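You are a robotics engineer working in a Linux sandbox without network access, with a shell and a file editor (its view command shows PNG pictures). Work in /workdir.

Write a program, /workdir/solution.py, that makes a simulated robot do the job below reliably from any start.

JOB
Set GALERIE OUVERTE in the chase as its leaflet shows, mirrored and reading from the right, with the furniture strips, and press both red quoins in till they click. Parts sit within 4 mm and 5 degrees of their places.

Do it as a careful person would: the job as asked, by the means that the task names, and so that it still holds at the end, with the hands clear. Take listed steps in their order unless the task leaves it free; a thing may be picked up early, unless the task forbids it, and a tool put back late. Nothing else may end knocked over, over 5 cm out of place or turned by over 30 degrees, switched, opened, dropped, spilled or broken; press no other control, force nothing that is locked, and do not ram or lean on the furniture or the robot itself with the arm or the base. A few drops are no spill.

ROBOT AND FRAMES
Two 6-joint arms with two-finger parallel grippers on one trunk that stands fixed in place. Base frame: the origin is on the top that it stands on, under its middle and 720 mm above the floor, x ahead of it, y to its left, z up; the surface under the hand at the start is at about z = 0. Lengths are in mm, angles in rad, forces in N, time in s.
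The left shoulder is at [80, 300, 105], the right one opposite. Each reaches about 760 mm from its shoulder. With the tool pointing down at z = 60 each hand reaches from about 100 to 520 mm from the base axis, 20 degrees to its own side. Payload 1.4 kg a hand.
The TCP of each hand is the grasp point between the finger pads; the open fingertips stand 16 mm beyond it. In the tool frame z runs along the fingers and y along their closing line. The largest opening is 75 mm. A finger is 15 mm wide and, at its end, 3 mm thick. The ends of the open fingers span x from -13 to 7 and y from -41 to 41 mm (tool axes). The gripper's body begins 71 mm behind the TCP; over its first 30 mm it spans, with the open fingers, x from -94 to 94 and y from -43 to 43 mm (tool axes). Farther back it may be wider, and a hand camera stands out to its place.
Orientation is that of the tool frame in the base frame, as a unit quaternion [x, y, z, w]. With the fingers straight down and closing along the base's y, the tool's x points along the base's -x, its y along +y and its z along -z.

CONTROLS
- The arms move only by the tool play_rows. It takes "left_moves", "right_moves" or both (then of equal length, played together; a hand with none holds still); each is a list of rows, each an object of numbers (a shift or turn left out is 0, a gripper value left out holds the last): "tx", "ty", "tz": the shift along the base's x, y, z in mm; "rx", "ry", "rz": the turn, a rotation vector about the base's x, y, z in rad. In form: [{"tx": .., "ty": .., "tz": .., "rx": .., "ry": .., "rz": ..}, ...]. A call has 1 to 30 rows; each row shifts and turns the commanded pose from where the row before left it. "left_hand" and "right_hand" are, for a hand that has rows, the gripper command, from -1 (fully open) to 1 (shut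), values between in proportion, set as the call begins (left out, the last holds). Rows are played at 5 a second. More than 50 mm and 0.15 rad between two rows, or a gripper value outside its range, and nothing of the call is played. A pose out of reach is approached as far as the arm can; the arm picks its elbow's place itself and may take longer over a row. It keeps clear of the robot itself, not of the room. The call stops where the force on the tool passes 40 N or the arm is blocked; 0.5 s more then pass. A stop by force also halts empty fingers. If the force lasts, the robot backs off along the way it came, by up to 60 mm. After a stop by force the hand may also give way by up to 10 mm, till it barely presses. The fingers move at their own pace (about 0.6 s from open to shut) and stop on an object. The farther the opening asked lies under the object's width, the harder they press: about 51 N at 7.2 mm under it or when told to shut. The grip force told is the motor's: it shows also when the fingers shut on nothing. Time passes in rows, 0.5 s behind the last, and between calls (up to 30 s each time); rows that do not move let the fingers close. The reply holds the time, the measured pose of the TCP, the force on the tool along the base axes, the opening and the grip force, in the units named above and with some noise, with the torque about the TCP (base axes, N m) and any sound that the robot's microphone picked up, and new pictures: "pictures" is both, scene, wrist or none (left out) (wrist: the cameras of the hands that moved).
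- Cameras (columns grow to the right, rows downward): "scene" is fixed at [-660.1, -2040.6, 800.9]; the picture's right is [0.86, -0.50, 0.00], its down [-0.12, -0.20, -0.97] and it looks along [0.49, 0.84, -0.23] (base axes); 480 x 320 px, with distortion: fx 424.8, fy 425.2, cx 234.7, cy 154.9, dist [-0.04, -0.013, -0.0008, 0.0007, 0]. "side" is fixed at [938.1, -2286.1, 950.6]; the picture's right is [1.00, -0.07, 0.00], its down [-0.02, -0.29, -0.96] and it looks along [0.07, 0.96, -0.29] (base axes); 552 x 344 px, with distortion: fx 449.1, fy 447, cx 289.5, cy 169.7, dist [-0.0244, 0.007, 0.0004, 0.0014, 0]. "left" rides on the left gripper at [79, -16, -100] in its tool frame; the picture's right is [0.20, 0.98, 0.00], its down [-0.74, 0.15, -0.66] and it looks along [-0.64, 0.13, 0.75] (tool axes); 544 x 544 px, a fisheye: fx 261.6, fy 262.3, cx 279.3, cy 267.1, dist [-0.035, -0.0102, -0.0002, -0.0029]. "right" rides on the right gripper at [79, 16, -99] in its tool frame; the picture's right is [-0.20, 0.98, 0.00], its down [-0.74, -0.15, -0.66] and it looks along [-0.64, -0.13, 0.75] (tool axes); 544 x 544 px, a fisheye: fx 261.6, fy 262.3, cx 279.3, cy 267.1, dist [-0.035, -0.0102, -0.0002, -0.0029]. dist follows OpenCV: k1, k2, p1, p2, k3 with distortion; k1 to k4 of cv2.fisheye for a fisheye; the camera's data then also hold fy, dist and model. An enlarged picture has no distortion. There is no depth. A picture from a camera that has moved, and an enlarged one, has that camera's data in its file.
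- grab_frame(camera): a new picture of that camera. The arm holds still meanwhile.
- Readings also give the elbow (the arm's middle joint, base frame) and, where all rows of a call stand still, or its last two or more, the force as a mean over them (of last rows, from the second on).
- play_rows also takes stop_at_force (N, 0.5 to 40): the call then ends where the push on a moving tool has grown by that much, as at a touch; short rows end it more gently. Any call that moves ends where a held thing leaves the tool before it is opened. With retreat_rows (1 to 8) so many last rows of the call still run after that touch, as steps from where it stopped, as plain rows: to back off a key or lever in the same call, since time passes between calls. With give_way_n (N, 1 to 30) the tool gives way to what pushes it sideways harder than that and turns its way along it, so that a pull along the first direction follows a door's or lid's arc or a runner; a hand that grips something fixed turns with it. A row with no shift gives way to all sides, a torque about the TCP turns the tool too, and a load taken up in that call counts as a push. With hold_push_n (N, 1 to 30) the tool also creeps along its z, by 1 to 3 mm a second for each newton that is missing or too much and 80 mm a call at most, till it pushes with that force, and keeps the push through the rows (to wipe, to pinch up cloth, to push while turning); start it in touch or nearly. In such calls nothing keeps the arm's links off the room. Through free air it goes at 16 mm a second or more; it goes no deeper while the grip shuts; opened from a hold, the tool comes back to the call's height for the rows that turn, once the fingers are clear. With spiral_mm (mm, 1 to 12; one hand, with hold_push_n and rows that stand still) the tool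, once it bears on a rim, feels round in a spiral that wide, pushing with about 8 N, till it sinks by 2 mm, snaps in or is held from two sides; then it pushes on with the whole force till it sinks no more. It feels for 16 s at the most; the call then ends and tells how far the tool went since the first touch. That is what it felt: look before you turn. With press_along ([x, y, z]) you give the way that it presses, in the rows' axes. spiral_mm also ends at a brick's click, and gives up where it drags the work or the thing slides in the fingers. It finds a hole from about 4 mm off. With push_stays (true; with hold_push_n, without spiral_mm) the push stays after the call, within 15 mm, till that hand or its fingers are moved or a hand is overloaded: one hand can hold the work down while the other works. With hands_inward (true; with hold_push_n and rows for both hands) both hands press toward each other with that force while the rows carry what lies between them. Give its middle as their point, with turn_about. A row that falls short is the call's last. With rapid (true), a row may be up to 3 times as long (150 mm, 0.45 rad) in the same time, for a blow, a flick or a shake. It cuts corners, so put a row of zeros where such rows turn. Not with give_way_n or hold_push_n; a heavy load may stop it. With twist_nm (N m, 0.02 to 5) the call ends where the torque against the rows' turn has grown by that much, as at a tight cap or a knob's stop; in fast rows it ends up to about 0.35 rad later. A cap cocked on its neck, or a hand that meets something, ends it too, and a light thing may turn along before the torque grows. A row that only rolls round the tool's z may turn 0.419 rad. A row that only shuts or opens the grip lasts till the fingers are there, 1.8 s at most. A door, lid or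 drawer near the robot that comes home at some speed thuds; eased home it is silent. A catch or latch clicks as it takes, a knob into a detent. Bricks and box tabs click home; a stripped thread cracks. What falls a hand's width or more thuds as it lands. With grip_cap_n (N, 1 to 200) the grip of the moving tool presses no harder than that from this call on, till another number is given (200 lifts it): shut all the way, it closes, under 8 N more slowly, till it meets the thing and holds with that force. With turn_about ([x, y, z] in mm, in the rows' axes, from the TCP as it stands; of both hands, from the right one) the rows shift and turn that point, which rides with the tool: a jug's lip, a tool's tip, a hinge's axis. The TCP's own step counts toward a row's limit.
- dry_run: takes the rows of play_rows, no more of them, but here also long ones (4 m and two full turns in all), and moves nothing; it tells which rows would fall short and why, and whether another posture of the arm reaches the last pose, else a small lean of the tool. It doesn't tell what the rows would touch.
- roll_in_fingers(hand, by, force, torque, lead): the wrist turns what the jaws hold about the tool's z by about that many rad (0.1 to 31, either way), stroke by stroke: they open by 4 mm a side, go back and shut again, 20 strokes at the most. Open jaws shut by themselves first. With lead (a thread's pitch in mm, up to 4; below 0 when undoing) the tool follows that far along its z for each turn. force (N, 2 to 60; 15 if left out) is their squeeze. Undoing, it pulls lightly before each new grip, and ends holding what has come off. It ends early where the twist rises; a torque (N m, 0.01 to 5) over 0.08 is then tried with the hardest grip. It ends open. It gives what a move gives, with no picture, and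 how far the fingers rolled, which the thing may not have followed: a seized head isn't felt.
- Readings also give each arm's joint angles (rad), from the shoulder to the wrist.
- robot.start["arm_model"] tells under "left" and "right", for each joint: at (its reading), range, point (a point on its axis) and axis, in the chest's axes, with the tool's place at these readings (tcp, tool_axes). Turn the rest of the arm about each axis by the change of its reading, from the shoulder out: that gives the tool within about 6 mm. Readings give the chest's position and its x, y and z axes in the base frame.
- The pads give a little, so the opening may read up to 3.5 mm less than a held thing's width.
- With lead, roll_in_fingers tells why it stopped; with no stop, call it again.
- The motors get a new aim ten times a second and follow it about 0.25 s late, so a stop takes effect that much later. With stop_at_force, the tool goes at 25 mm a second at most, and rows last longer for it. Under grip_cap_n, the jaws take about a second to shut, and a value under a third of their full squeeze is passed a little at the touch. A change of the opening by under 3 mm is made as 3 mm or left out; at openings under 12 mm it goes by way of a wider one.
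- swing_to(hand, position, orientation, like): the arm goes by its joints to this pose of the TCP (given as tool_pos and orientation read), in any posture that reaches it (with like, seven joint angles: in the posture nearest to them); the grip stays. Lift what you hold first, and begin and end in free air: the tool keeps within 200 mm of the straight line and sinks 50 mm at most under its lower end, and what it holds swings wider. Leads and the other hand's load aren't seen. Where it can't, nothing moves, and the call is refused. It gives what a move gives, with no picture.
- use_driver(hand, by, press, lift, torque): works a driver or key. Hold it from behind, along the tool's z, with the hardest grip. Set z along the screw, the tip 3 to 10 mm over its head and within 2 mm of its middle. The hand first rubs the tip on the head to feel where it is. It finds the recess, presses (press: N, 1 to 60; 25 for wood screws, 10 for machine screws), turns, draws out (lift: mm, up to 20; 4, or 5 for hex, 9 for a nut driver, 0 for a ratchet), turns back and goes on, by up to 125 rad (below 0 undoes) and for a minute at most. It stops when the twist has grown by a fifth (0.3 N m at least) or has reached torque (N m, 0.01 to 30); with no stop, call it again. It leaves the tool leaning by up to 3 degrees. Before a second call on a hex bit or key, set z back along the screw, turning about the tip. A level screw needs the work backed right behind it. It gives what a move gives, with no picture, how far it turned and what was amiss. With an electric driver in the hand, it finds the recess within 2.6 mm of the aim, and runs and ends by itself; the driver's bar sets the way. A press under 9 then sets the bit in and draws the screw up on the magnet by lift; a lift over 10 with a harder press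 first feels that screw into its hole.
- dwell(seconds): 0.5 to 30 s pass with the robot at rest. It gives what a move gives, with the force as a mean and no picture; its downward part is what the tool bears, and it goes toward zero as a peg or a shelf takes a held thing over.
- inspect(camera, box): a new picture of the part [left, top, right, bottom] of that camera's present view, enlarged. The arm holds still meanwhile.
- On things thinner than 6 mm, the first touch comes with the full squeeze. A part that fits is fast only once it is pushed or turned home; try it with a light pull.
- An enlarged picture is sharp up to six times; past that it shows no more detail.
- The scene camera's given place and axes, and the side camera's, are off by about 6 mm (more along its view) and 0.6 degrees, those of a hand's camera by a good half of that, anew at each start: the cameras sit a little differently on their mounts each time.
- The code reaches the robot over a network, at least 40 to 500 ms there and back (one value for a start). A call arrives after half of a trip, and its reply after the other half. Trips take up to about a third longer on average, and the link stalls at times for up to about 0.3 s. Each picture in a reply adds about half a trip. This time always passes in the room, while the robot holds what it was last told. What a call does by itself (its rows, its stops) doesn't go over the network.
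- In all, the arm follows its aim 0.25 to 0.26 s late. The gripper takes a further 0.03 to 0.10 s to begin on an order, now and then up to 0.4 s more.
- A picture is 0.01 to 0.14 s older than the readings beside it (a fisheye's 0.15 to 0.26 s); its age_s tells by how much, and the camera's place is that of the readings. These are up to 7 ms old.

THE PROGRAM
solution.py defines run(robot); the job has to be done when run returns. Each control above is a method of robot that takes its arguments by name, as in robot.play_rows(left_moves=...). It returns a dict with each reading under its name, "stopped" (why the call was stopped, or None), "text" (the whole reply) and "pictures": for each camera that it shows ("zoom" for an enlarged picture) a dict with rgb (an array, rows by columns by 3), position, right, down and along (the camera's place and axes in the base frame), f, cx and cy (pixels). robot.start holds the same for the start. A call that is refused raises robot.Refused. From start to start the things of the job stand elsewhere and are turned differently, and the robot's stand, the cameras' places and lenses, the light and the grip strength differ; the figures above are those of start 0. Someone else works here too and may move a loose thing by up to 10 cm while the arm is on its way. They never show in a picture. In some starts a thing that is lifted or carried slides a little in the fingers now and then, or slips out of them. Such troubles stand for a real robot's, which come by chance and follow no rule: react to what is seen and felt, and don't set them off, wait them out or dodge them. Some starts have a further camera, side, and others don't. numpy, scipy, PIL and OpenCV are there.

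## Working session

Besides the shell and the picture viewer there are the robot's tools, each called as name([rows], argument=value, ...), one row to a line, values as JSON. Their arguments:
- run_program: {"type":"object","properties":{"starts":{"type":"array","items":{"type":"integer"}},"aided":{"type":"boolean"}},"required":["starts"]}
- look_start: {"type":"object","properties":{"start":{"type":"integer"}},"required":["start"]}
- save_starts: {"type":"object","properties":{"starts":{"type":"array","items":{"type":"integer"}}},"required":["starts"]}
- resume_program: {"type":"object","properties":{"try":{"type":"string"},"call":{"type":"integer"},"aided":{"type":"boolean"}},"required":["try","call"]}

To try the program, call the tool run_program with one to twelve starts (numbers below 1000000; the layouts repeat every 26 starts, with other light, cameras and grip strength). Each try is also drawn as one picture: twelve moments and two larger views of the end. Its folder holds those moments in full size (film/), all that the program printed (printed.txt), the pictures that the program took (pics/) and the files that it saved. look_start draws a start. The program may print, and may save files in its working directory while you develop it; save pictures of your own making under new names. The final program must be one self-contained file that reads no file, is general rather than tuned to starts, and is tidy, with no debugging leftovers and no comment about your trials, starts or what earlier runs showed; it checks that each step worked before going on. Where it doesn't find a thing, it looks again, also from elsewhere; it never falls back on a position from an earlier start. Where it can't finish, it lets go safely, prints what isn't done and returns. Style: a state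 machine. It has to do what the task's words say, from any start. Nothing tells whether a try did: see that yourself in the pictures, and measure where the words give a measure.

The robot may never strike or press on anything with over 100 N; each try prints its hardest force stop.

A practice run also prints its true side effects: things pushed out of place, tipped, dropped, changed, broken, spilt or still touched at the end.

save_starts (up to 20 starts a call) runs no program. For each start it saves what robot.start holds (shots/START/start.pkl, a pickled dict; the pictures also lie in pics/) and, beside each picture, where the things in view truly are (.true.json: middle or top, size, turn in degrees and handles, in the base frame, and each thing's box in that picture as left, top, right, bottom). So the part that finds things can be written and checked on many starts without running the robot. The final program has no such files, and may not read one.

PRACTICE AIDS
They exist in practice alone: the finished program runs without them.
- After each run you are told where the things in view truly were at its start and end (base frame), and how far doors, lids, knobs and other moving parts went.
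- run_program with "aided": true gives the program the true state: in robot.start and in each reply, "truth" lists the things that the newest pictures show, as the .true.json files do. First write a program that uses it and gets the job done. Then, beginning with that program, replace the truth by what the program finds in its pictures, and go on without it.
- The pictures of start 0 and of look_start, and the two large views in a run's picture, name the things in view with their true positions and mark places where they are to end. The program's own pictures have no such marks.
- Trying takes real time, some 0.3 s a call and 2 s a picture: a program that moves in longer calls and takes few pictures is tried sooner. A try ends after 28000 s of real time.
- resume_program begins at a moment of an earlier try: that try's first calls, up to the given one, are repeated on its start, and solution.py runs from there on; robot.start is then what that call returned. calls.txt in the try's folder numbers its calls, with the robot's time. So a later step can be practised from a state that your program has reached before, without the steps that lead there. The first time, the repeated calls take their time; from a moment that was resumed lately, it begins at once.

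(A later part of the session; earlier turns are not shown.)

```bash
cd /workdir/dev; sed -n 420,741p p4_job.py
```

```text
        return Counter(part.kind for part in self.scene.loose)

    def missing(self):
        """The kinds of thing that are still needed and whose whereabouts are not known."""
        return list(self.needed() - self.at_hand()) + ["chase"] * (not self.scene.chase)

    def lost(self):
        """The kind of part that the present slot needs, if none is known."""
        return self.slot.kind if self.slot and not self.slot.part and self.slot.kind in self.missing() else None

    def misplacement(self, slot, part):
        """How far a part is off a slot, as a shift and a turn in the chase's frame."""
        error = difference(inverse(self.scene.chase.pose) @ lie_of(part), slot.place)
        error[5] = wrap(error[5], np.pi if part.kind in BAR_SIZE else 2 * np.pi)
        return error

    def is_within(self, slot, part, shift, angle):
        """Tells whether a part lies on the chase's floor, this near to a slot."""
        error = self.misplacement(slot, part)
        return error[2] < 5 and length(error[:2]) < shift and length(error[3:]) < angle

    def is_pushable(self, slot, part):
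        return part.kind != "quoin" and self.is_within(slot, part, 18, 0.25)

    def is_home(self, slot):
        error = self.misplacement(slot, slot.part)[:3]
        if slot.kind == "quoin":
            return slot.clicked or (self.is_within(slot, slot.part, 3.5, 0.06) and abs(error[1]) < 1.3)
        return self.is_within(slot, slot.part, 3.2, 0.045) and -error @ slot.shove < 2.8 and -error @ slot.push < 1.6

    def correct(self, slot, axes):
        """Takes a slot's part to lie flat, and at its place along and about some of the chase's axes."""
        chase, step = self.scene.chase.pose, -self.misplacement(slot, slot.part) * axes
        slot.part.pose = chase @ nudged(inverse(chase) @ lie_of(slot.part), step)

    def fill(self, slot, part):
        self.scene.forget(part)
        self.scene.set.append(part)
        slot.part = part

    def reopen(self, slot, is_seen):
        self.scene.set.remove(slot.part)
        if is_seen:
            self.scene.add(slot.part)
        slot.part, slot.checked, slot.clicked = None, False, False

    # ---- states

    def find_board(self):
        """Finds the board with both cameras, and ties both arms to its frame."""
        read, seen = [], []
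        for arm, side in zip(self.arms.values(), (-1, 1)):
            self.arm, camera = arm, None
            arm.unlearn()
            for x, y in ((280, 310), (280, 390), (350, 310), (240, 310), (380, 400), (300, 220)):
                self.overview(np.array([x, side * y]), 0.0)
                view = self.view()
                eye, camera = view.eye[:2], camera_over_board(view)
                if camera is not None:
                    break
            else:
                raise Trouble("the board is not to be seen")
            read.append(complex(*eye))
            seen.append(camera)
        on_board = [complex(*camera[:2, 3]) for camera in seen]
        yaw = np.angle((read[1] - read[0]) / (on_board[1] - on_board[0]))
        middle = np.mean(read) - np.exp(1j * yaw) * np.mean(on_board)
        self.scene = Scene(MODELS["board"].at(flat(middle.real, middle.imag, 0, yaw)))
        for arm, camera in zip(self.arms.values(), seen):
            arm.learn(self.scene.board.pose @ camera @ inverse(arm.mount))
        self.surveys = self.failed_looks = 0
        return State.SURVEY

    def survey(self):
        """Looks over the board until all that is needed is found, from other places each time."""
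        ahead, outward, yaw = SURVEYS[self.surveys]
        self.surveys += 1
        misread = self.at_hand() - self.needed()
        self.scene.loose = [part for part in self.scene.loose if part.kind not in misread]
        for side, (x, y) in itertools.product((-1, 1), ((-45, 270), (60, 270), (35, 130), (-45, 90))):
            if self.missing():
                self.use(self.arms["right" if side < 0 else "left"])
                self.overview(apply(self.scene.board.pose, (x + ahead, side * (y + outward), 0)), -side * yaw)
                self.look(lost=self.lost() if self.tries or self.surveys > 1 else None)
        return State.CHOOSE

    def choose(self):
        """Picks the next slot, a part for it and the way to bring it there."""
        scene = self.scene
        self.slot = slot = next((slot for slot in self.slots if not slot.checked), None)
        may_survey = self.surveys < len(SURVEYS)
        if not scene.chase:
            return State.SURVEY if may_survey else State.FINISH
        if not slot or slot.part:
            return State.CHECK if slot else State.INSPECT
        if self.lost() and may_survey:
            return State.SURVEY
        parts = sorted((part for part in scene.loose if part.kind == slot.kind),
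                       key=lambda part: length(part.centre - scene.chase.centre))
        if parts and self.is_pushable(slot, parts[0]):
            self.fill(slot, parts[0])
            return State.CHECK
        self.route = next(filter(None, (route_for(scene, self.arms, part, slot) for part in parts)), None)
        if self.route:
            self.surveys = 0
            return State.PICK
        scene.loose = [part for part in scene.loose if part not in parts]
        return State.SURVEY if may_survey else State.FINISH

    def pick(self):
        """Goes over the route's part, makes sure of it and grips it."""
        route, scene, part = self.route, self.scene, self.route.part
        self.use(route.arm)
        arm = self.arm
        self.travel(hover_over(part, lie_of(part), route.hold), route.opening)
        self.confirm(part)
        if not scene.chase:
            raise Trouble("the chase is not where it was")
        if not opening_for(scene, part, lie_of(part), route.hold):
            raise Trouble(f"there is no room for the fingers at the {part.kind}")
        scene.forget(part)
        if length(self.creep(lie_of(part) @ route.hold, 12, (1.5, 1.5, 1.5))) > 5:
            raise Trouble(f"the fingers don't get down beside the {part.kind}")
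        arm.width = width_held(part, route.hold)
        self.expect(arm.set_fingers(0))
        if abs(arm.opening + 0.7 - arm.width) > 2.5:
            self.expect(arm.set_fingers(route.opening))
            raise Trouble(f"the fingers have not shut on the {part.kind}")
        squared = difference(inverse(arm.tool) @ part.pose, inverse(route.hold)) * (1, 0, 1, 0, 1, 0)
        arm.held, arm.grip = part, nudged(inverse(route.hold), squared)
        return State.SET if route.into_chase else State.PUT_ASIDE

    def put_aside(self):
        """Stands the held part on a free place of the board."""
        arm, goal = self.arm, self.route.goal
        self.carry_to(goal)
        self.look()
        is_free = self.scene.is_free(arm.held.at(goal).corners(15))
        if not is_free or not access(self.scene, arm, arm.held, goal, inverse(arm.grip), 0):
            raise Trouble("the place on the board won't do")
        early = self.creep(goal @ inverse(arm.grip), 12, (3, 3, 1.5))[2]
        if early > 14:
            raise Trouble(f"the {arm.held.kind} doesn't get down to the board")
        if early > 4:
            self.creep(shifted(goal, z=early - 2) @ inverse(arm.grip), 12)
        part = self.release(12)
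        self.tries += 1
        if quarters_of(goal):
            return State.RECOVER
        part.pose = come_to_rest(part)
        self.scene.add(part)
        return State.CHOOSE

    def set(self):
        """Lowers the held part beside its slot, shoves it against its neighbour and lets go."""
        arm, scene, slot, tool = self.arm, self.scene, self.slot, self.setting_pose
        self.travel(tool(-BACK_OFF, CARRY_HEIGHT - BOARD_TOP - FLOOR))
        self.look_at_chase()
        slide = difference(arm.grip, inverse(self.route.hold))
        if abs(slide[2]) > 5 or abs(slide[4]) > 0.13 or ("strip" not in slot.kind and abs(slide[0]) > 4.5):
            raise Trouble(f"the {slot.kind} has slid in the fingers")
        back, before = BACK_OFF, self.slots[self.slots.index(slot) - 1]
        if arm.held.is_letter and before.kind in LETTER_WIDTH:
            back += max(0.0, -self.misplacement(before, before.part)[:3] @ slot.shove)
        self.creep(tool(-back, LETTER_HEIGHT + 3, slot.tilt), 12, (1.2, 1.2, 3))
        if self.creep(tool(-back, slot.entry + 0.5, slot.tilt), 9, (1.5, 1.5, 1.5 if slot.entry else 3))[2] > 5:
            raise Trouble(f"the {slot.kind} meets something on its way down")
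        self.creep(tool(slot.slack + BEYOND, slot.entry + 0.5, slot.tilt), 4)
        if slot.kind == "quoin":
            self.line_up_quoin()
        elif slot.entry and self.creep(tool(slot.slack + BEYOND - 1, -1.5), 5, (9, 9, 5))[2] > 7.5:
            raise Trouble(f"the {slot.kind} doesn't go in")
        self.fill(slot, self.release(12 if slot.kind == "quoin" else 4))
        slot.part.pose = at_height(lie_of(slot.part), slot.rest_height)
        return State.CHECK

    def line_up_quoin(self):
        """Holds the quoin just over the two ridges of its seat, and centres it between them."""
        if self.creep(self.setting_pose(0.5, 5), 5, (9, 9, 2.5))[2] > 4:
            raise Trouble("the quoin doesn't go in")
        self.look_at_chase()
        self.expect(self.arm.settle(self.setting_pose(-0.5, 5), (3, 0.4, 1.5)))

    def check(self):
        """Looks how the part lies: it is at home, or wants a push, or has to be taken up again."""
        slot, scene, part = self.slot, self.scene, self.slot.part
        if self.arm.side == "left" or length((part.centre - self.arm.tool[:3, 3])[:2]) > 60:
            self.use(self.arms["right"])
            self.overview(part.centre, 0.8)
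        view, found = self.look_at_chase(part)
        foot = (*part.centre[:2], slot.rest_height)
        seen = part if found[part].share > 0.6 else identify(view, scene.without(part), foot, [([part.kind], 15)], [], 0)
        self.unclear_looks = 0 if seen else (self.unclear_looks + 1) % 3
        if self.unclear_looks:
            raise Trouble(f"the {part.kind} doesn't show clearly")
        if not seen and not scene.may_be_there(view, [], part):
            self.reopen(slot, False)
            raise Trouble(f"the {part.kind} is not in its slot")
        part.pose = (seen or part).pose
        if slot.kind == "long strip" and self.is_pushable(slot, part):
            self.correct(slot, (0, 1, 0, 0, 0, 0))      # on the floor it has no play along its length
        if not self.is_home(slot) and slot.fixes < MOST_FIXES:
            slot.fixes += 1
            if self.is_pushable(slot, part):
                return State.PUSH
            if route_for(scene, self.arms, part, slot):
                self.reopen(slot, True)
                return State.CHOOSE
        slot.checked, self.tries = True, 0
        return State.CHOOSE

    def push(self):
        """Pushes the part to its stop, with the flat of the shut fingertips."""
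        slot, part = self.slot, self.slot.part
        error = self.misplacement(slot, part)[:3] * (1, 1, 0)
        way = slot.shove if -error @ slot.shove > 2.8 and not slot.entry else slot.push
        lag = -error @ way
        face = slot.place[:3, 3] + error - way * (np.abs(way @ slot.place[:3, :3]) @ part.size / 2)
        room = np.abs(way[:2]) @ HOLLOW / 2 + face @ way

        def tool(advance, height):
            yaw = np.arctan2(way[1], way[0]) + np.pi / 2
            return self.scene.chase.pose @ flat(*(face + advance * way + (height + TIP) * UP), yaw) @ DOWN
        start = -min(11.0, room / 2)
        self.travel(tool(start, LETTER_HEIGHT + 8), 0)
        if room < 20:
            self.creep(tool(start, LETTER_HEIGHT + 2), 9, (1.2, 3, 3))
        if self.creep(tool(start, 7), 9, (2.5, 2.5, 2))[2] > 8:
            raise Trouble(f"the fingertips don't get down beside the {part.kind}")
        self.creep(tool(lag - 5 + BEYOND, 7), 5)
        self.correct(slot, np.r_[np.abs(way[:2]), 1, 0, 0, 1])
        self.creep(tool(lag - 5 - BACK_OFF, 8), 10)
        self.rise(TRAVEL_HEIGHT)
        return State.CHECK

    def inspect(self):
        """Looks over the whole forme, before the quoins are pressed and afterwards."""
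        scene = self.scene
        self.use(self.arms["right"])
        self.overview(apply(scene.chase.pose, 25 * AHEAD), 0.0)
        _, found = self.look_at_chase()
        self.amiss = [slot for slot in self.slots if not self.is_within(slot, slot.part, 3.8, 0.08)
                      or (found[slot.part].sight > 30 and found[slot.part].share < 0.35)]
        for slot in self.amiss:
            if not slot.checked_again:
                slot.checked, slot.checked_again = False, True
                return State.CHOOSE
        self.slot = next((slot for slot in self.slots
                          if slot.kind == "quoin" and not slot.clicked and slot.presses < MOST_PRESSES), None)
        return State.PRESS if self.slot else State.FINISH

    def press(self):
        """Presses a quoin down, harder step by step, until it clicks."""
        arm, slot = self.arm, self.slot

        def tool(height):
            return lie_of(slot.part) @ flat(0, 0, slot.part.size[2] + TIP + height, np.pi / 2) @ DOWN
        self.travel(tool(22), 0)
        self.look_at_chase()
        self.creep(tool(5), 8, (1.5, 1.5, 3))
        arm.has_clicked, slot.presses = False, slot.presses + 1
        for depth in range(10, 60, 4):
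            if not arm.move(tool(-depth), 4):
                arm.aim = shifted(arm.aim, z=-5)
                break
            if arm.has_clicked or arm.force[2] > 37:
                break
        arm.move(tool(0), 12)
        slot.clicked = arm.has_clicked
        self.travel(tool(35))
        if slot.clicked:
            slot.part.pose = at_height(slot.part.pose, BOARD_TOP + FLOOR)
            return State.INSPECT
        if slot.presses < MOST_PRESSES and route_for(self.scene, self.arms, slot.part, slot):
            self.reopen(slot, True)
        raise Trouble("the quoin has not clicked")

    def recover(self):
        """Gets the hand out from among the things, puts down what it holds or else looks anew."""
        arm = self.arm
        if arm.has_lost_hold():
            arm.held = None
        if arm.held:
            self.route.goal = self.place_nearby()
            return State.PUT_ASIDE
        self.rise(TRAVEL_HEIGHT)
        if self.failed_looks > 2 and not self.scene.set:
            return State.FIND_BOARD
        self.overview(arm.tool[:3, 3], (0.0, 0.8, yaw_of(arm.tool))[self.tries % 3])
        self.look(lost=self.lost())
        return State.CHOOSE

    def finish(self):
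        """Puts down what is still held, and draws both hands back."""
        arm = self.arm
        if arm.held and not arm.has_lost_hold():
            place = self.place_nearby()
            self.carry_to(place)
            arm.move(place @ inverse(arm.grip), 8)
            self.release(12)
        arm.held = None
        for arm in self.arms.values():
            self.arm = arm
            self.travel(shifted(PARKED[arm.side], z=30), FULL_OPENING)
        return State.DONE

    def undone(self):
        """What is not done, in words."""
        faults = []
        for number, slot in enumerate(self.slots, 1):
            fault = ("is not set" if not slot.part else "doesn't sit in its place" if slot in self.amiss
                     else "has not clicked" if slot.kind == "quoin" and not slot.clicked else None)
            if fault:
                faults.append(f"part {number} ({slot.kind}) {fault}")
        return faults


def run(robot):
    job, state = Job(robot), State.FIND_BOARD
    while state is not State.DONE:
        state = job.step(state)
    print("Not done: " + "; ".join(job.undone()) if job.undone() else "The forme is set and locked.")
```

```bash
cd /workdir/dev; cat p1_model.py; cat p3_arm.py
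```

```text
"""Sets GALERIE OUVERTE in the chase, adds the furniture and presses the quoins home.

The hand cameras are located against a model of the things on the board, so that every
move is made in the board's frame and not by the motors' readings alone.  The right hand
sets all parts; the left hand passes over those that lie beyond the right one's reach.
Lengths are in mm and angles in rad.
"""
import copy
import enum
import itertools
from collections import Counter
from dataclasses import dataclass
from typing import NamedTuple

import cv2
import numpy as np
from scipy.spatial.transform import Rotation

# ---------------------------------------------------------------------------- poses

AHEAD, RIGHTWARD, UP = np.array([(1.0, 0, 0), (0, -1.0, 0), (0, 0, 1.0)])


def pose(position=(0, 0, 0), rotation=None):
    matrix = np.eye(4)
    matrix[:3, 3] = position
    if rotation is not None:
        matrix[:3, :3] = rotation
    return matrix


def turn(vector):
    return pose(rotation=Rotation.from_rotvec(vector).as_matrix())


def flat(x, y, z, yaw=0.0):
    return pose((x, y, z)) @ turn((0, 0, yaw))


def inverse(matrix):
    return pose(-matrix[:3, :3].T @ matrix[:3, 3], matrix[:3, :3].T)


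def apply(matrix, points):
    return np.asarray(points, float) @ matrix[:3, :3].T + matrix[:3, 3]


def nudged(matrix, step):
    """The pose shifted by step[:3] and turned about its own origin by step[3:]."""
    return pose(matrix[:3, 3] + step[:3], turn(step[3:])[:3, :3] @ matrix[:3, :3])


def difference(matrix, other):
    """The step that nudges other to matrix."""
    rotation = Rotation.from_matrix(matrix[:3, :3] @ other[:3, :3].T)
    return np.r_[matrix[:3, 3] - other[:3, 3], rotation.as_rotvec()]


def yaw_of(matrix):
    return np.arctan2(-matrix[0, 1], matrix[1, 1])


def wrap(angle, period=2 * np.pi):
    return (angle + period / 2) % period - period / 2


def length(vector):
    return float(np.linalg.norm(vector))


def raising(direction):
    """The least turn that makes a direction point up."""
    axis = np.cross(direction, UP)
    angle = np.arctan2(length(axis), direction[2])
    return turn(angle * (axis / length(axis) if length(axis) > 1e-9 else AHEAD))


def tilt_of(matrix):
    return np.arccos(np.clip(matrix[2, 2], -1, 1))


def quarters_of(matrix):
    """By how many quarter turns a thing has fallen over."""
    return round(tilt_of(matrix) / (np.pi / 2))


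def laid_flat(matrix):
    """The nearest attitude in which a box lies on one of its faces."""
    axis = np.abs(matrix[2, :3]).argmax()
    return raising(matrix[:3, axis] * np.sign(matrix[2, axis])) @ pose(rotation=matrix[:3, :3])


# ---------------------------------------------------------------------------- the things
# A thing's origin is the middle of its underside.  As set in the chase, its x points
# away from the robot and its y to the left.

BOARD_TOP = 12.0
BOARD_SIZE = (318.0, 798.0, 12.0)
LEAFLET_FOOT, LEAFLET_SLOPE = 168.0, 0.58      # they lean back from behind the board
CHASE_SIZE = (168.0, 234.0, 16.0)
HOLLOW = (138.0, 204.0)
FLOOR = 3.0
SEATS = (-55.0, 55.0)
QUOIN_PROUD = 2.2
LETTER_DEPTH, LETTER_HEIGHT, SHOULDER = 42.0, 23.0, 20.0
LETTER_WIDTH = {"G": 31.0, "A": 33.0, "L": 25.6, "E": 24.0, "R": 29.5, "I": 17.5,
                "O": 27.7, "U": 26.4, "V": 30.0, "T": 23.0}
BAR_SIZE = {"long strip": (17.0, 186.0, 16.0), "short strip": (17.0, 119.0, 16.0),
            "quoin": (18.0, 50.0, 18.0)}

#GLYPHS#

# Usual colours of the materials: lit from above, and on a side.
COLOURS = {
    "table": ((98, 122, 97), (98, 122, 97)),
    "board": ((201, 166, 108), (105, 80, 42)),
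    "wood": ((198, 156, 94), (113, 78, 36)),
    "ink": ((75, 71, 63), (34, 25, 16)),
    "iron": ((112, 112, 107), (29, 30, 29)),
    "outer iron": ((112, 112, 107), (72, 57, 35)),
    "white": ((175, 172, 162), (90, 90, 86)),
    "mark": ((177, 60, 52), (177, 60, 52)),
    "long strip": ((160, 102, 60), (54, 28, 10)),
    "short strip": ((130, 72, 53), (53, 29, 20)),
    "quoin": ((190, 76, 68), (81, 24, 14)),
}
MATERIAL = {name: 2 * index for index, name in enumerate(COLOURS)}
PALETTE = np.array([colour for pair in COLOURS.values() for colour in pair], float)
GLYPH_SCALE = 8


def block(size, centre=(0.0, 0.0), foot=0.0):
    low = np.array([centre[0] - size[0] / 2, centre[1] - size[1] / 2, foot])
    return low, low + size


def points_along(start, end, spacing, margin):
    span = length(end - start)
    count = max(int((span - 2 * margin) / spacing), 1)
    share = (margin + (np.arange(count) + 0.5) * (span - 2 * margin) / count) / span
    return start + share[:, None] * (end - start), np.tile((end - start) / span, (count, 1))


def box_edges(low, high, spacing, top_only=False):
    ring = np.array([(low[0], low[1]), (high[0], low[1]), (high[0], high[1]), (low[0], high[1])])
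    lines = []
    for here, there in zip(ring, np.roll(ring, -1, axis=0)):
        lines.append((np.r_[here, high[2]], np.r_[there, high[2]]))
        if not top_only:
            lines.append((np.r_[here, low[2]], np.r_[there, low[2]]))
            lines.append((np.r_[here, low[2]], np.r_[here, high[2]]))
    return [points_along(a, b, spacing, 1.2) for a, b in lines if length(b - a) > 3]


class Thing:
    """A rigid thing made of boxes, with points on its edges for fitting it to pictures."""

    def __init__(self, kind, place=None):
        self.kind = kind
        self.pose = np.eye(4) if place is None else place
        self.is_letter = kind in LETTER_WIDTH
        self.glyph = None
        if kind == "board":
            self.size = np.array(BOARD_SIZE)
            self.boxes = [(*block(self.size), "board")]
            edges = box_edges(*block(self.size), 5.0)
        elif kind == "chase":
            edges = self._shape_chase()
        elif self.is_letter:
            self.size = np.array([LETTER_DEPTH, LETTER_WIDTH[kind], LETTER_HEIGHT])
            body = block((*self.size[:2], SHOULDER))
            self.boxes = [(*body, "wood")]
            edges = box_edges(*body, 3.0)
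        else:
            self.size = np.array(BAR_SIZE[kind])
            self.boxes = [(*block(self.size), kind)]
            edges = box_edges(*block(self.size), 2.0)
            if kind == "quoin":
                stripe = block((2.4, 44.0, 0.05), foot=self.size[2])
                self.boxes.append((*stripe, "white"))
                edges += box_edges(*stripe, 3.0, top_only=True)
        self.relief_from = sum(len(points) for points, _ in edges)
        if self.is_letter and kind in GLYPHS:
            edges += self._shape_glyph()
        self.points = np.vstack([points for points, _ in edges])
        self.tangents = np.vstack([tangents for _, tangents in edges])

    def _shape_chase(self):
        self.size = np.array(CHASE_SIZE)
        depth, width, height = CHASE_SIZE
        rim = (depth - HOLLOW[0]) / 2
        self.boxes = [(*block((depth, width, FLOOR)), "iron")]
        for side in (-1, 1):
            self.boxes.append((*block((rim, width, height), (side * (depth - rim) / 2, 0)), "iron"))
            self.boxes.append((*block((depth, rim, height), (0, side * (width - rim) / 2)), "iron"))
            self.boxes.append((*block((0.1, width, height), (side * depth / 2, 0)), "outer iron"))
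            self.boxes.append((*block((depth, 0.1, height), (0, side * width / 2)), "outer iron"))
        edges = box_edges(*block(self.size), 2.5)
        edges += box_edges(*block((*HOLLOW, height)), 2.5, top_only=True)
        for seat in SEATS:
            mark = block((4.0, 50.0, 0.05), (-HOLLOW[0] / 2 - 4.0, seat), height)
            self.boxes.append((*mark, "mark"))
            edges += box_edges(*mark, 2.5, top_only=True)
            for side in (-1, 1):
                tick = block((16.0, 2.5, 3.0), (-HOLLOW[0] / 2 + 8.0, seat + side * 27.0), FLOOR)
                self.boxes.append((*tick, "white"))
        return edges

    def _shape_glyph(self):
        outlines = [np.array(ring.split(), float).reshape(-1, 2) / 10 for ring in GLYPHS[self.kind]]
        self.glyph = np.zeros((48 * GLYPH_SCALE, 48 * GLYPH_SCALE), np.uint8)
        cv2.fillPoly(self.glyph, [np.round((ring[:, ::-1] + 24) * GLYPH_SCALE).astype(np.int32)
                                  for ring in outlines], 1)
        edges = []
        for ring in outlines:
            corners = np.c_[ring, np.full(len(ring), LETTER_HEIGHT)]
            for a, b in zip(corners, np.roll(corners, -1, axis=0)):
                if length(b - a) > 1.5:
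                    edges.append(points_along(a, b, 1.6, 0.5))
        return edges

    def inked(self, points):
        cell = np.clip(np.round((points[:, :2] + 24) * GLYPH_SCALE), 0, len(self.glyph) - 1).astype(int)
        return self.glyph[cell[:, 0], cell[:, 1]] > 0

    def edges_from(self, eye):
        """Edge points and their directions in the board's frame, as they show from the eye."""
        points = self.points.copy()
        relief, along = points[self.relief_from:], self.tangents[self.relief_from:]
        to_eye = apply(inverse(self.pose), eye) - relief
        facing = along[:, 1] * to_eye[:, 0] - along[:, 0] * to_eye[:, 1] > 0
        relief[facing, 2] = SHOULDER
        return apply(self.pose, points), self.tangents @ self.pose[:3, :3].T

    def hit(self, eye, rays):
        """For each ray, the distance to this thing and the index of the colour met there."""
        eye, rays = apply(inverse(self.pose), eye), rays @ self.pose[:3, :3]
        rays = np.where(np.abs(rays) < 1e-9, 1e-9, rays)
        distance, colour = np.full(len(rays), np.inf), np.zeros(len(rays), int)
        for low, high, material in self.boxes:
            first, second = (low - eye) / rays, (high - eye) / rays
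            entries = np.minimum(first, second)
            entry = entries.max(axis=1)
            met = (entry <= np.maximum(first, second).min(axis=1)) & (entry > 0) & (entry < distance)
            distance[met] = entry[met]
            colour[met] = MATERIAL[material] + (np.abs(self.pose[2, entries[met].argmax(axis=1)]) < 0.7)
        if self.glyph is not None:
            for level in np.linspace(LETTER_HEIGHT, SHOULDER + 0.05, 4):
                entry = (level - eye[2]) / rays[:, 2]
                met = (entry > 0) & (entry < distance) & self.inked(eye + entry[:, None] * rays)
                distance[met] = entry[met]
                colour[met] = MATERIAL["ink"] + (level < LETTER_HEIGHT or self.pose[2, 2] < 0.7)
        return distance, colour

    def at(self, place):
        twin = copy.copy(self)
        twin.pose = place
        return twin

    @property
    def centre(self):
        return apply(self.pose, (0, 0, self.size[2] / 2))

    @property
    def foot(self):
        """The point under the thing's middle that is level with its lowest corner."""
        return self.centre - UP * (np.abs(self.pose[2, :3]) @ self.size / 2)

    def centred(self, attitude, centre):
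        return self.at(pose(centre - self.at(attitude).centre) @ attitude)

    def stood(self, attitude, foot):
        return self.at(pose(foot - self.at(attitude).foot) @ attitude)

    def holds(self, points):
        """Which of these points lie inside the thing."""
        local = apply(inverse(self.pose), points)
        return np.any([np.all((low < local) & (local < high), axis=1) for low, high, _ in self.boxes], axis=0)

    def fills(self, other):
        """Tells whether the thing takes up much of another's room."""
        inner = other.centre + (other.corners(-4) - other.centre) * np.linspace(0, 1, 6)[:, None, None]
        return self.holds(inner.reshape(-1, 3)).mean() > 0.2

    def corners(self, margin=0.0):
        signs = np.array(list(itertools.product((-1, 1), repeat=3)))
        return self.centre + (signs * (self.size / 2 + margin)) @ self.pose[:3, :3].T


def cast(things, eye, rays):
    """For each ray: the distance, the index of the thing (-1 for the table) and the colour met."""
    distance = eye[2] / np.maximum(-rays[:, 2], 1e-6)
    owner, colour = np.full(len(rays), -1), np.full(len(rays), MATERIAL["table"])
    for index, thing in enumerate(things):
        offset = thing.centre - eye
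        near = np.flatnonzero(offset @ offset - (rays @ offset) ** 2 < thing.size @ thing.size / 4 + 1)
        if len(near):
            reach, met_colour = thing.hit(eye, rays[near])
            met = reach < distance[near]
            distance[near[met]], owner[near[met]], colour[near[met]] = reach[met], index, met_colour[met]
    return distance, owner, colour


# ---------------------------------------------------------------------------- the arms

DOWN = turn((0, np.pi, 0))
ROW_KEYS = ("tx", "ty", "tz", "rx", "ry", "rz")
FULL_OPENING = 75.0


def shifted(matrix, x=0.0, y=0.0, z=0.0):
    return pose((x, y, z)) @ matrix


def between(start, end, share):
    """A tool pose on the straight way from start to end, whose yaw never passes half a turn."""
    yaws = np.array([yaw_of(start), yaw_of(end)])
    leans = [difference(turn((0, 0, -yaw)) @ tool, DOWN)[3:] for yaw, tool in zip(yaws, (start, end))]
    weights = np.array([1 - share, share])
    position = weights @ (start[:3, 3], end[:3, 3])
    return flat(*position, weights @ yaws) @ turn(weights @ leans) @ DOWN


class Arm:
    """An arm that is moved by its tool's true pose.

    How far the readings are off that pose is learnt from the hand camera's pictures, as offsets
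    of the joints, the base and the tool.
    """

    def __init__(self, robot, side):
        self.robot, self.side = robot, side
        model = robot.start["arm_model"][side]
        self.real_joints = np.flatnonzero(np.any(model["axis"], axis=1))
        self.rest, self.limits, pivots, axes = (np.array(model[key], float)[self.real_joints]
                                                for key in ("at", "range", "point", "axis"))
        chest = pose(robot.start["chest position"], np.array(robot.start["chest axes"]).T)
        self.pivots = apply(chest, pivots)
        self.axes = axes @ chest[:3, :3].T / np.linalg.norm(axes, axis=1)[:, None]
        self.rest_tool = chest @ pose(model["tcp"], Rotation.from_matrix(np.array(model["tool_axes"]).T).as_matrix())
        self.has_clicked = False
        self.take(robot.start)
        self.unlearn()
        self.aim, self.unsure_of_aim = self.read, 0.3
        self.held, self.grip, self.width = None, None, 0.0
        self.given_mount = inverse(self.read) @ camera_pose(robot.start["pictures"][side])
        self.mount, self.mounts = self.given_mount, []
        self.view_in(robot.start["pictures"][side])

    def take(self, reply):
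        rotation = Rotation.from_quat(reply[self.side + "_orientation"]).as_matrix()
        self.read = pose(reply[self.side + "_tool_pos"], rotation)
        self.joints = np.array(reply[self.side + "_joint angles"])[self.real_joints]
        self.opening = reply[self.side + "_grip_width"]
        self.force = np.array(reply[self.side + "_contact_force"])
        self.has_clicked |= any(sound in str(reply.get("heard")) for sound in ("snap", "click"))
        self.reply = reply

    def has_lost_hold(self):
        return self.held is not None and self.opening < self.width - 5

    def view_in(self, picture):
        """The view in a new picture.  The first few with open fingers also tell where the camera sits."""
        if self.opening > FULL_OPENING - 1 and len(self.mounts) < 5:
            view = View(picture, self.tool @ self.mount, self.mount, self.opening)
            self.mounts.append(mount_by_fingers(view, self.given_mount, self.opening)[:3, 3])
            self.mount = pose(np.median(self.mounts, axis=0), self.given_mount[:3, :3])
        return View(picture, self.tool @ self.mount, self.mount, self.opening)

    # ---- kinematics

    def forward(self, joints):
        """The tool's pose at these joint angles, and how it moves with each of them."""
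        frame, lines = np.eye(4), []
        turns = Rotation.from_rotvec(self.axes * (joints - self.rest)[:, None]).as_matrix()
        for pivot, axis, rotation in zip(self.pivots, self.axes, turns):
            lines.append((apply(frame, pivot), frame[:3, :3] @ axis))
            frame = frame @ pose(pivot - rotation @ pivot, rotation)
        tool = frame @ self.rest_tool
        pivots, axes = np.array(lines).transpose(1, 0, 2)
        return tool, np.c_[np.cross(axes, tool[:3, 3] - pivots), axes].T

    def joints_for(self, tool):
        """The joint angles for this reading of the tool's pose, or None beyond the arm's length."""
        joints = self.rest.copy()
        joints[0] = np.arctan2(*(tool[:3, 3] - self.pivots[0])[1::-1])
        joints[5] = joints[0] - yaw_of(tool)
        for _ in range(15):
            reached, jacobian = self.forward(joints)
            step = np.linalg.lstsq(jacobian, difference(tool, reached), rcond=None)[0]
            joints = joints + step / max(1.0, np.abs(step).max() / 0.4)
            if np.abs(step).max() < 1e-3:
                return joints
        return None

    def reaches(self, tool, margin=0.04):
        joints = self.joints_for(self.reading_for(tool)) if abs(yaw_of(tool)) < 2.85 else None
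        return joints is not None and np.all(np.abs(joints - self.limits.mean(axis=1))
                                             < np.ptp(self.limits, axis=1) / 2 - margin)

    # ---- readings and truth

    def _influence(self, joints):
        tool, jacobian = self.forward(joints)
        of_base = np.eye(6)
        of_base[:3, 3:] = np.cross(np.eye(3), tool[:3, 3] - self.pivots[0]).T
        return np.c_[jacobian, jacobian * jacobian[2] / 300, jacobian * (joints - self.rest),
                     of_base, np.kron(np.eye(2), tool[:3, :3])]

    def error_at(self, joints):
        nearness = np.exp(-np.sum((joints - self.seen_at) ** 2) / 0.5)
        return self._influence(joints) @ self.offsets + nearness * self.remainder

    def unlearn(self):
        spread = np.r_[[0.03] * 6, [0.012] * 6, [0.004] * 6, 8, 8, 5, 0.01, 0.01, 0.02, 2, 2, 2, 0.01, 0.01, 0.01]
        self.offsets, self.doubt = np.zeros(len(spread)), np.diag(spread ** 2)
        self.seen_at, self.remainder = self.joints, np.zeros(6)

    def learn(self, tool):
        """Takes in where a picture has shown the tool to be."""
        error, influence = difference(tool, self.read), self._influence(self.joints)
        noise = np.diag(np.array([0.8, 0.8, 0.6, 0.007, 0.007, 0.007]) ** 2)
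        gain = np.linalg.solve(influence @ self.doubt @ influence.T + noise, influence @ self.doubt).T
        self.offsets = self.offsets + gain @ (error - influence @ self.offsets)
        self.doubt = self.doubt - gain @ influence @ self.doubt
        self.seen_at, self.remainder = self.joints, error - influence @ self.offsets

    @property
    def tool(self):
        return nudged(self.read, self.error_at(self.joints))

    def reading_for(self, tool):
        reading = tool
        for _ in range(2):
            joints = self.joints_for(reading)
            reading = nudged(tool, -self.error_at(self.joints if joints is None else joints))
        return reading

    # ---- moving

    def play(self, aims, opening=None, **options):
        """Plays one row for each commanded pose; tells whether they all ran."""
        for first in range(0, len(aims), 30):
            batch = aims[first:first + 30]
            rows = [dict(zip(ROW_KEYS, difference(aim, before).tolist()))
                    for before, aim in zip([self.aim] + batch, batch)]
            if opening is not None:
                options[self.side + "_hand"] = float(np.clip(1 - 2 * opening / FULL_OPENING, -1, 1))
            self.take(self.robot.play_rows(**{self.side + "_moves": rows}, **options))
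            if self.held is not None:
                self.held.pose = self.tool @ self.grip
            if self.reply["stopped"] or "out of reach" in self.reply["text"]:
                self.aim, self.unsure_of_aim = self.read, 1.0
                return False
            self.aim = batch[-1]
        return True

    def move(self, tool, pace=40.0, opening=None, **options):
        """Goes straight to a pose, by at most about pace mm a row, and slows down toward its end."""
        start, goal = self.aim, self.reading_for(tool)
        way = [between(start, goal, share) for share in np.linspace(0, 1, 9)]
        steps = np.array([difference(after, before) for before, after in zip(way, way[1:])])
        rows = np.maximum(np.linalg.norm(steps[:, :3], axis=1) / pace, np.linalg.norm(steps[:, 3:], axis=1) / 0.135)
        count = max(int(np.ceil(rows.max() * len(steps))), 1)
        shares = np.minimum(np.r_[np.arange(1, count), count - 0.3, count, count] / count, 1)
        return self.play([between(start, goal, share) for share in shares], opening, **options)

    def fly(self, tool, pace=40.0, opening=None):
        """A move through free air, after which the distance to the command is the arm's sag.

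        Where a joint comes to its end on the way, the move goes on from as far as the arm has got.
        """
        for _ in range(30):
            before = self.read
            if self.move(tool, pace, opening):
                break
            if self.reply["stopped"] or length(difference(self.read, before) * (1, 1, 1, 100, 100, 100)) < 4:
                return False
        else:
            return False
        self.aim = nudged(self.aim, self.unsure_of_aim * difference(self.read, self.aim))
        self.unsure_of_aim = max(self.unsure_of_aim / (1 + self.unsure_of_aim), 0.12)
        return True

    def settle(self, tool, tolerance):
        """Makes up for the joints' friction by commanding a little beyond the pose."""
        goal, most = self.reading_for(tool), np.array([7, 7, 7, 0.03, 0.03, 0.03])
        for share in (1.0, 0.7, 0.7, 0.7, 0.7):
            missing = difference(tool, self.tool)
            if np.all(np.abs(missing[:3]) < tolerance) and length(missing[3:]) < 0.015:
                break
            beyond = np.clip(difference(self.aim, goal) + share * missing, -most, most)
            if not self.play([nudged(goal, beyond)] * 2):
                return False
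        return True

    def set_fingers(self, opening):
        return self.play([self.aim], opening)
```

```bash
cd /workdir/dev; cat p2_vision.py
```

```text
# ---------------------------------------------------------------------------- pictures

TIP = 16.0
# Sections of a finger: height in the tool's z, its span in x, and its thickness in front.
FINGER = ((TIP, -5.9, 6.2, 2.6), (-10.0, -26.2, 6.2, 7.2), (-35.0, -43.0, 7.5, 20.0),
          (-56.0, -52.0, 9.0, 33.0), (-72.0, -52.0, 12.0, 33.0))
PALM = np.array([(x, y, z) for x in (-55, 14) for y in (-70, -20, 20, 70) for z in (-69, -100, -150)])


def finger_corners(section, side, opening):
    height, back, front, thickness = section
    return [(x, side * (opening / 2 + y), height)
            for x, y in ((back, 0), (front, 0), (front, thickness), (back, 2.6))]


def camera_pose(picture):
    axes = np.array([picture["right"], picture["down"], picture["along"]]).T
    return pose(picture["position"], Rotation.from_matrix(axes).as_matrix())


def tone(rgb):
    """Brightness, redness and greenness on a log scale, where a colour cast is only an offset."""
    red, green, blue = np.moveaxis(np.log(np.maximum(rgb, 0) + 10.0), -1, 0)
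    return np.stack([(red + green + blue) / 3, red - blue, green - (red + blue) / 2], axis=-1)


PALETTE_TONE = tone(PALETTE)
# How the scatter of an edge's change in brightness, redness and greenness grows with each of them.
EDGE_SCATTER = np.array([(0.45, 0.25, 0.06), (0.12, 0.42, 0.12), (0.1, 0.1, 0.4)])


def square_grid(centre, count, cell):
    steps = np.arange(-count, count + 1) * cell
    return centre + np.stack(np.meshgrid(steps, steps, 0, indexing="ij"), axis=-1)[:, :, 0]


class View:
    """A hand camera's picture, with the camera's pose in the board's frame."""

    def __init__(self, picture, camera, mount, opening):
        self.picture, self.pose = picture, camera
        self.rgb = picture["rgb"].astype(np.float32)
        self.focal = np.array([picture["f"], picture.get("fy", picture["f"])])
        self.middle = np.array([picture["cx"], picture["cy"]])
        self.lens = picture["dist"] if picture.get("model") == "fisheye" else None
        self.clear = self._clear_pixels(mount, opening)
        self.rgb *= self._white_balance()

    @property
    def eye(self):
        return self.pose[:3, 3]

    def _bend(self, angle):
        k, square = self.lens, angle * angle
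        return 1 + square * (k[0] + square * (k[1] + square * (k[2] + square * k[3])))

    def pixels_of(self, local):
        if self.lens is None:
            scale = 1 / np.maximum(local[:, 2], 1e-3)
        else:
            radius = np.hypot(local[:, 0], local[:, 1]) + 1e-9
            angle = np.minimum(np.arctan2(radius, local[:, 2]), 1.3)
            scale = angle * self._bend(angle) / radius
        return local[:, :2] * scale[:, None] * self.focal + self.middle

    def project(self, points):
        return self.pixels_of(apply(inverse(self.pose), points))

    def rays(self, pixels):
        plane = (pixels - self.middle) / self.focal
        radius = np.hypot(plane[:, 0], plane[:, 1]) + 1e-9
        angle = np.arctan(radius) if self.lens is None else radius
        for _ in range(0 if self.lens is None else 6):
            angle = radius / self._bend(np.minimum(angle, 1.3))
        return np.c_[plane * (np.sin(angle) / radius)[:, None], np.cos(angle)] @ self.pose[:3, :3].T

    def _clear_pixels(self, mount, opening):
        """Marks the pixels that show the room, and not the hand or the lens's dark rim."""
        rows, columns = self.rgb.shape[:2]
        clear = np.zeros((rows, columns), np.uint8)
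        if self.lens is None:
            clear[3:-3, 3:-3] = 1
        else:
            cv2.circle(clear, tuple(int(v) for v in np.round(self.middle)), min(rows, columns) // 2 - 6, 1, -1)
            clear[:3], clear[-3:], clear[:, :3], clear[:, -3:] = 0, 0, 0, 0
        solids = [finger_corners(a, side, opening) + finger_corners(b, side, opening)
                  for side in (-1, 1) for a, b in zip(FINGER, FINGER[1:])]
        for solid in solids + [PALM]:
            hull = cv2.convexHull(np.round(self.pixels_of(apply(inverse(mount), solid))).astype(np.int32))
            cv2.fillConvexPoly(clear, hull, 0)
        return cv2.erode(clear, np.ones((7, 7), np.uint8))

    def _white_balance(self):
        """Gains for the three channels that give the board its usual colour."""
        pixels = self.project(square_grid((*self.eye[:2], BOARD_TOP), 50, 5.0).reshape(-1, 3))
        colours = self.colours_at(pixels[None])[0, self.is_clear(pixels)]
        usual = seen = PALETTE[MATERIAL["board"]]
        for share in (1.0, 0.7, 0.5, 0.5):
            alike = np.all(np.abs(tone(colours) - tone(seen)) < share * np.array([0.9, 0.4, 0.2]), axis=1)
            if alike.sum() > 100:
                seen = np.median(colours[alike], axis=0)
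        return usual / seen

    def is_clear(self, pixels):
        cell = np.round(np.clip(pixels, 0, np.array(self.clear.shape[::-1]) - 1)).astype(int)
        return self.clear[cell[..., 1], cell[..., 0]] > 0

    def colours_at(self, pixels):
        pixels = pixels.astype(np.float32)
        return cv2.remap(self.rgb, pixels[..., 0], pixels[..., 1], cv2.INTER_LINEAR)


def mount_by_fingers(view, mount, opening):
    """The camera's pose on the tool, shifted until the fingers' outline lies on their picture."""
    lines = []
    for side in (-1, 1):
        tip, middle, root = (np.array(finger_corners(section, side, opening)) for section in FINGER[:3])
        outline = [root[0], middle[0], tip[0], tip[1], tip[2], middle[2]][::side]
        spacings = (4.0, 2.5, 2.0, 0.25, 1.5)[::side]
        lines += [points_along(a, b, spacing, 0.4) for a, b, spacing in zip(outline, outline[1:], spacings)]
    points, tangents = (np.vstack(column) for column in zip(*lines))
    local = apply(inverse(mount), points)
    along = view.pixels_of(local + 0.3 * tangents @ mount[:3, :3]) - view.pixels_of(local)
    normals = along[:, ::-1] * (1, -1) / np.linalg.norm(along, axis=1)[:, None]
    shift = np.zeros(3)
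    for span, step, width in ((10.0, 1.0, 1.5), (1.2, 0.2, 0.8)):
        steps = np.arange(-span, span + 0.01, step)
        shifts = shift + np.stack(np.meshgrid(steps, steps, 1.5 * steps), axis=-1).reshape(-1, 3)
        pixels = view.pixels_of((local + shifts[:, None]).reshape(-1, 3)).reshape(len(shifts), -1, 2)
        outside, inside = (view.colours_at(pixels + k * width * normals).max(axis=2) for k in (1, -1))
        shift = shifts[np.minimum(outside - inside, 70).sum(axis=1).argmax()]
    return mount @ pose(-shift)


def expected_edges(view, things, wanted):
    """The visible edge points of the wanted things, with the change of tone across each."""
    owner = np.concatenate([np.full(len(thing.points), index) for index, thing in enumerate(wanted)])
    lengthwise = np.concatenate([np.abs(thing.tangents[:, 1]) > 0.7 for thing in wanted])
    points, tangents = (np.vstack(column) for column in zip(*(thing.edges_from(view.eye) for thing in wanted)))
    pixels = view.project(points)
    along = view.project(points + 0.5 * tangents) - pixels
    stretch = np.linalg.norm(along, axis=1) + 1e-9
    normals = along[:, ::-1] * (1, -1) / stretch[:, None]
    keep = view.is_clear(pixels) & (stretch > 0.15)
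    owner, lengthwise, points, pixels, normals, stretch = (
        a[keep] for a in (owner, lengthwise, points, pixels, normals, stretch))
    offset = points - view.eye
    reach = np.linalg.norm(offset, axis=1)
    rays = [offset / reach[:, None]] + [view.rays(pixels + s * normals) for s in (-0.3, 0.3, -1.6, 1.6, -3.6, 3.6)]
    distance, _, colour = (a.reshape(7, -1) for a in cast(things, view.eye, np.vstack(rays)))
    at, beside, beyond = colour[1:3], colour[3:5], colour[5:]
    change = PALETTE_TONE[beside[1]] - PALETTE_TONE[beside[0]]
    contrast = np.linalg.norm(change / (0.3, 0.12, 0.08), axis=1)
    keep = (distance[0] > reach - 0.7) & (contrast > 1.1) & (at[0] != at[1]) & np.all(at // 2 == beside // 2, axis=0)
    edge_on = np.any((at % 2 == 1) & (at // 2 != MATERIAL["ink"] // 2) & (at != beyond), axis=0)
    weight = np.minimum(stretch * 2.5, 1.0) * np.minimum(contrast / 3, 1.0) * np.where(edge_on, 0.25, 1.0)
    return tuple(a[keep] for a in (owner, lengthwise, points, pixels, normals, change, weight))


def find_edges(view, pixels, normals, change, radius, count=3):
    """Searches along each normal for steps of the expected kind; gives their offsets and merits."""
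    offsets = np.arange(-radius - 2, radius + 2.01, 0.5)
    line = pixels[:, None] + offsets[None, :, None] * normals[:, None]
    side = normals[:, None, ::-1] * (0.8, -0.8)
    profile = sum(view.colours_at(line + k * side) for k in (-1, 0, 1)) / 3
    tones = tone(profile)
    seen = tones[:, 8:] - tones[:, :-8]
    spread = (0.25, 0.07, 0.05) + np.abs(change) @ EDGE_SCATTER
    direction = change / spread ** 2
    response = np.einsum("nsk,nk->ns", seen, direction) / np.einsum("nk,nk->n", change, direction)[:, None]
    mismatch = (((seen - change[:, None]) / spread[:, None]) ** 2).sum(axis=2)
    per_channel = direction @ np.array([(1 / 3, 1 / 3, 1 / 3), (1, 0, -1), (-0.5, 1, -0.5)])
    slope = (profile[:, 6:-2] + profile[:, 5:-3] - profile[:, 3:-5] - profile[:, 2:-6])
    step = profile[:, 8:] - profile[:, :-8]
    axis = step + 0.5 * step * (per_channel[:, None] * step > 0)
    sharp = np.einsum("nsk,nsk->ns", slope, axis) / (np.linalg.norm(axis, axis=2) + 1e-6)
    before, here, after = sharp[:, :-2], sharp[:, 1:-1], sharp[:, 2:]
    peak = (here >= before) & (here > after) & (response[:, 1:-1] > 0.3) & view.is_clear(line[:, 5:-5])
    merit = peak * np.minimum(response[:, 1:-1], 1.0) / (1 + mismatch[:, 1:-1] / 4)
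    place = offsets[5:-5] + 0.25 * (before - after) / np.minimum(before - 2 * here + after, -1e-6)
    best = np.argsort(-merit, axis=1)[:, :count]
    return np.take_along_axis(place, best, axis=1), np.take_along_axis(merit, best, axis=1)


class Found(NamedTuple):
    """How many of a thing's edge points are in sight, and the share of them that the picture shows:
    of all, and of the lengthwise or the crosswise ones, whichever is less."""
    sight: float = 0.0
    share: float = 0.0
    both_ways: float = 0.0


def fit(view, things, spreads, radii=(10, 6, 3, 2)):
    """Moves the view and the things in spreads so that the things' edges meet those in the picture.

    spreads gives, for the view and for each thing that is to be used, how far it may be off in
    x, y, z and about these axes (0 for what is known).  Gives what was found of each thing.
    """
    used = [thing for thing in things if thing in spreads]
    movers = [view] + used
    starts = [mover.pose for mover in movers]
    stiffness = 1 / np.maximum(np.concatenate([spreads[mover] for mover in movers]), 1e-6) ** 2
    for radius in radii:
        owner, lengthwise, points, pixels, normals, change, weight = expected_edges(view, things, used)
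        if len(owner) < 5:
            return {thing: Found() for thing in used}
        owner = owner + 1
        place, merit = find_edges(view, pixels, normals, change, radius)
        frames = np.array([mover.pose for mover in movers])[owner]
        local = np.einsum("nji,nj->ni", frames[:, :3, :3], points - frames[:, :3, 3])
        rows = np.arange(len(owner))
        for scale in np.geomspace(0.6 * radius, max(0.25 * radius, 0.6), 4):
            frames = np.array([mover.pose for mover in movers])[owner]
            lever = np.einsum("nij,nj->ni", frames[:, :3, :3], local)
            points = lever + frames[:, :3, 3]
            now = view.project(points)
            gaps = place - np.einsum("nk,nk->n", now - pixels, normals)[:, None]
            liking = merit / (1 + (gaps / scale) ** 2) ** 2
            choice = liking.argmax(axis=1)
            gap, trust = gaps[rows, choice], liking[rows, choice] * weight / scale ** 2
            pull = np.stack([np.einsum("nk,nk->n", view.project(points + 0.1 * axis) - now, normals) * 10
                             for axis in np.eye(3)], axis=1)
            jacobian = np.zeros((len(owner), len(movers), 6))
            jacobian[:, 0] = -np.c_[pull, np.cross(points - view.eye, pull)]
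            jacobian[rows, owner] = np.c_[pull, np.cross(lever, pull)]
            jacobian = jacobian.reshape(len(owner), -1)
            drift = np.concatenate([difference(mover.pose, start) for mover, start in zip(movers, starts)])
            step = np.linalg.solve((jacobian.T * trust) @ jacobian + np.diag(stiffness),
                                   jacobian.T @ (trust * gap) - stiffness * drift)
            for mover, part in zip(movers, step.reshape(-1, 6)):
                mover.pose = nudged(mover.pose, part)
    found = (np.abs(gap) < 1.0) & (merit[rows, choice] > 0.15)
    sight, hits = (np.bincount(2 * owner + lengthwise, amount, 2 * len(movers)).reshape(-1, 2)
                   for amount in (weight, weight * found))
    shares = hits.sum(axis=1) / np.maximum(sight.sum(axis=1), 1e-6)
    both_ways = ((hits + 4 * shares[:, None]) / (sight + 4)).min(axis=1)
    return dict(zip(used, map(Found, sight.sum(axis=1)[1:], shares[1:], both_ways[1:])))
```

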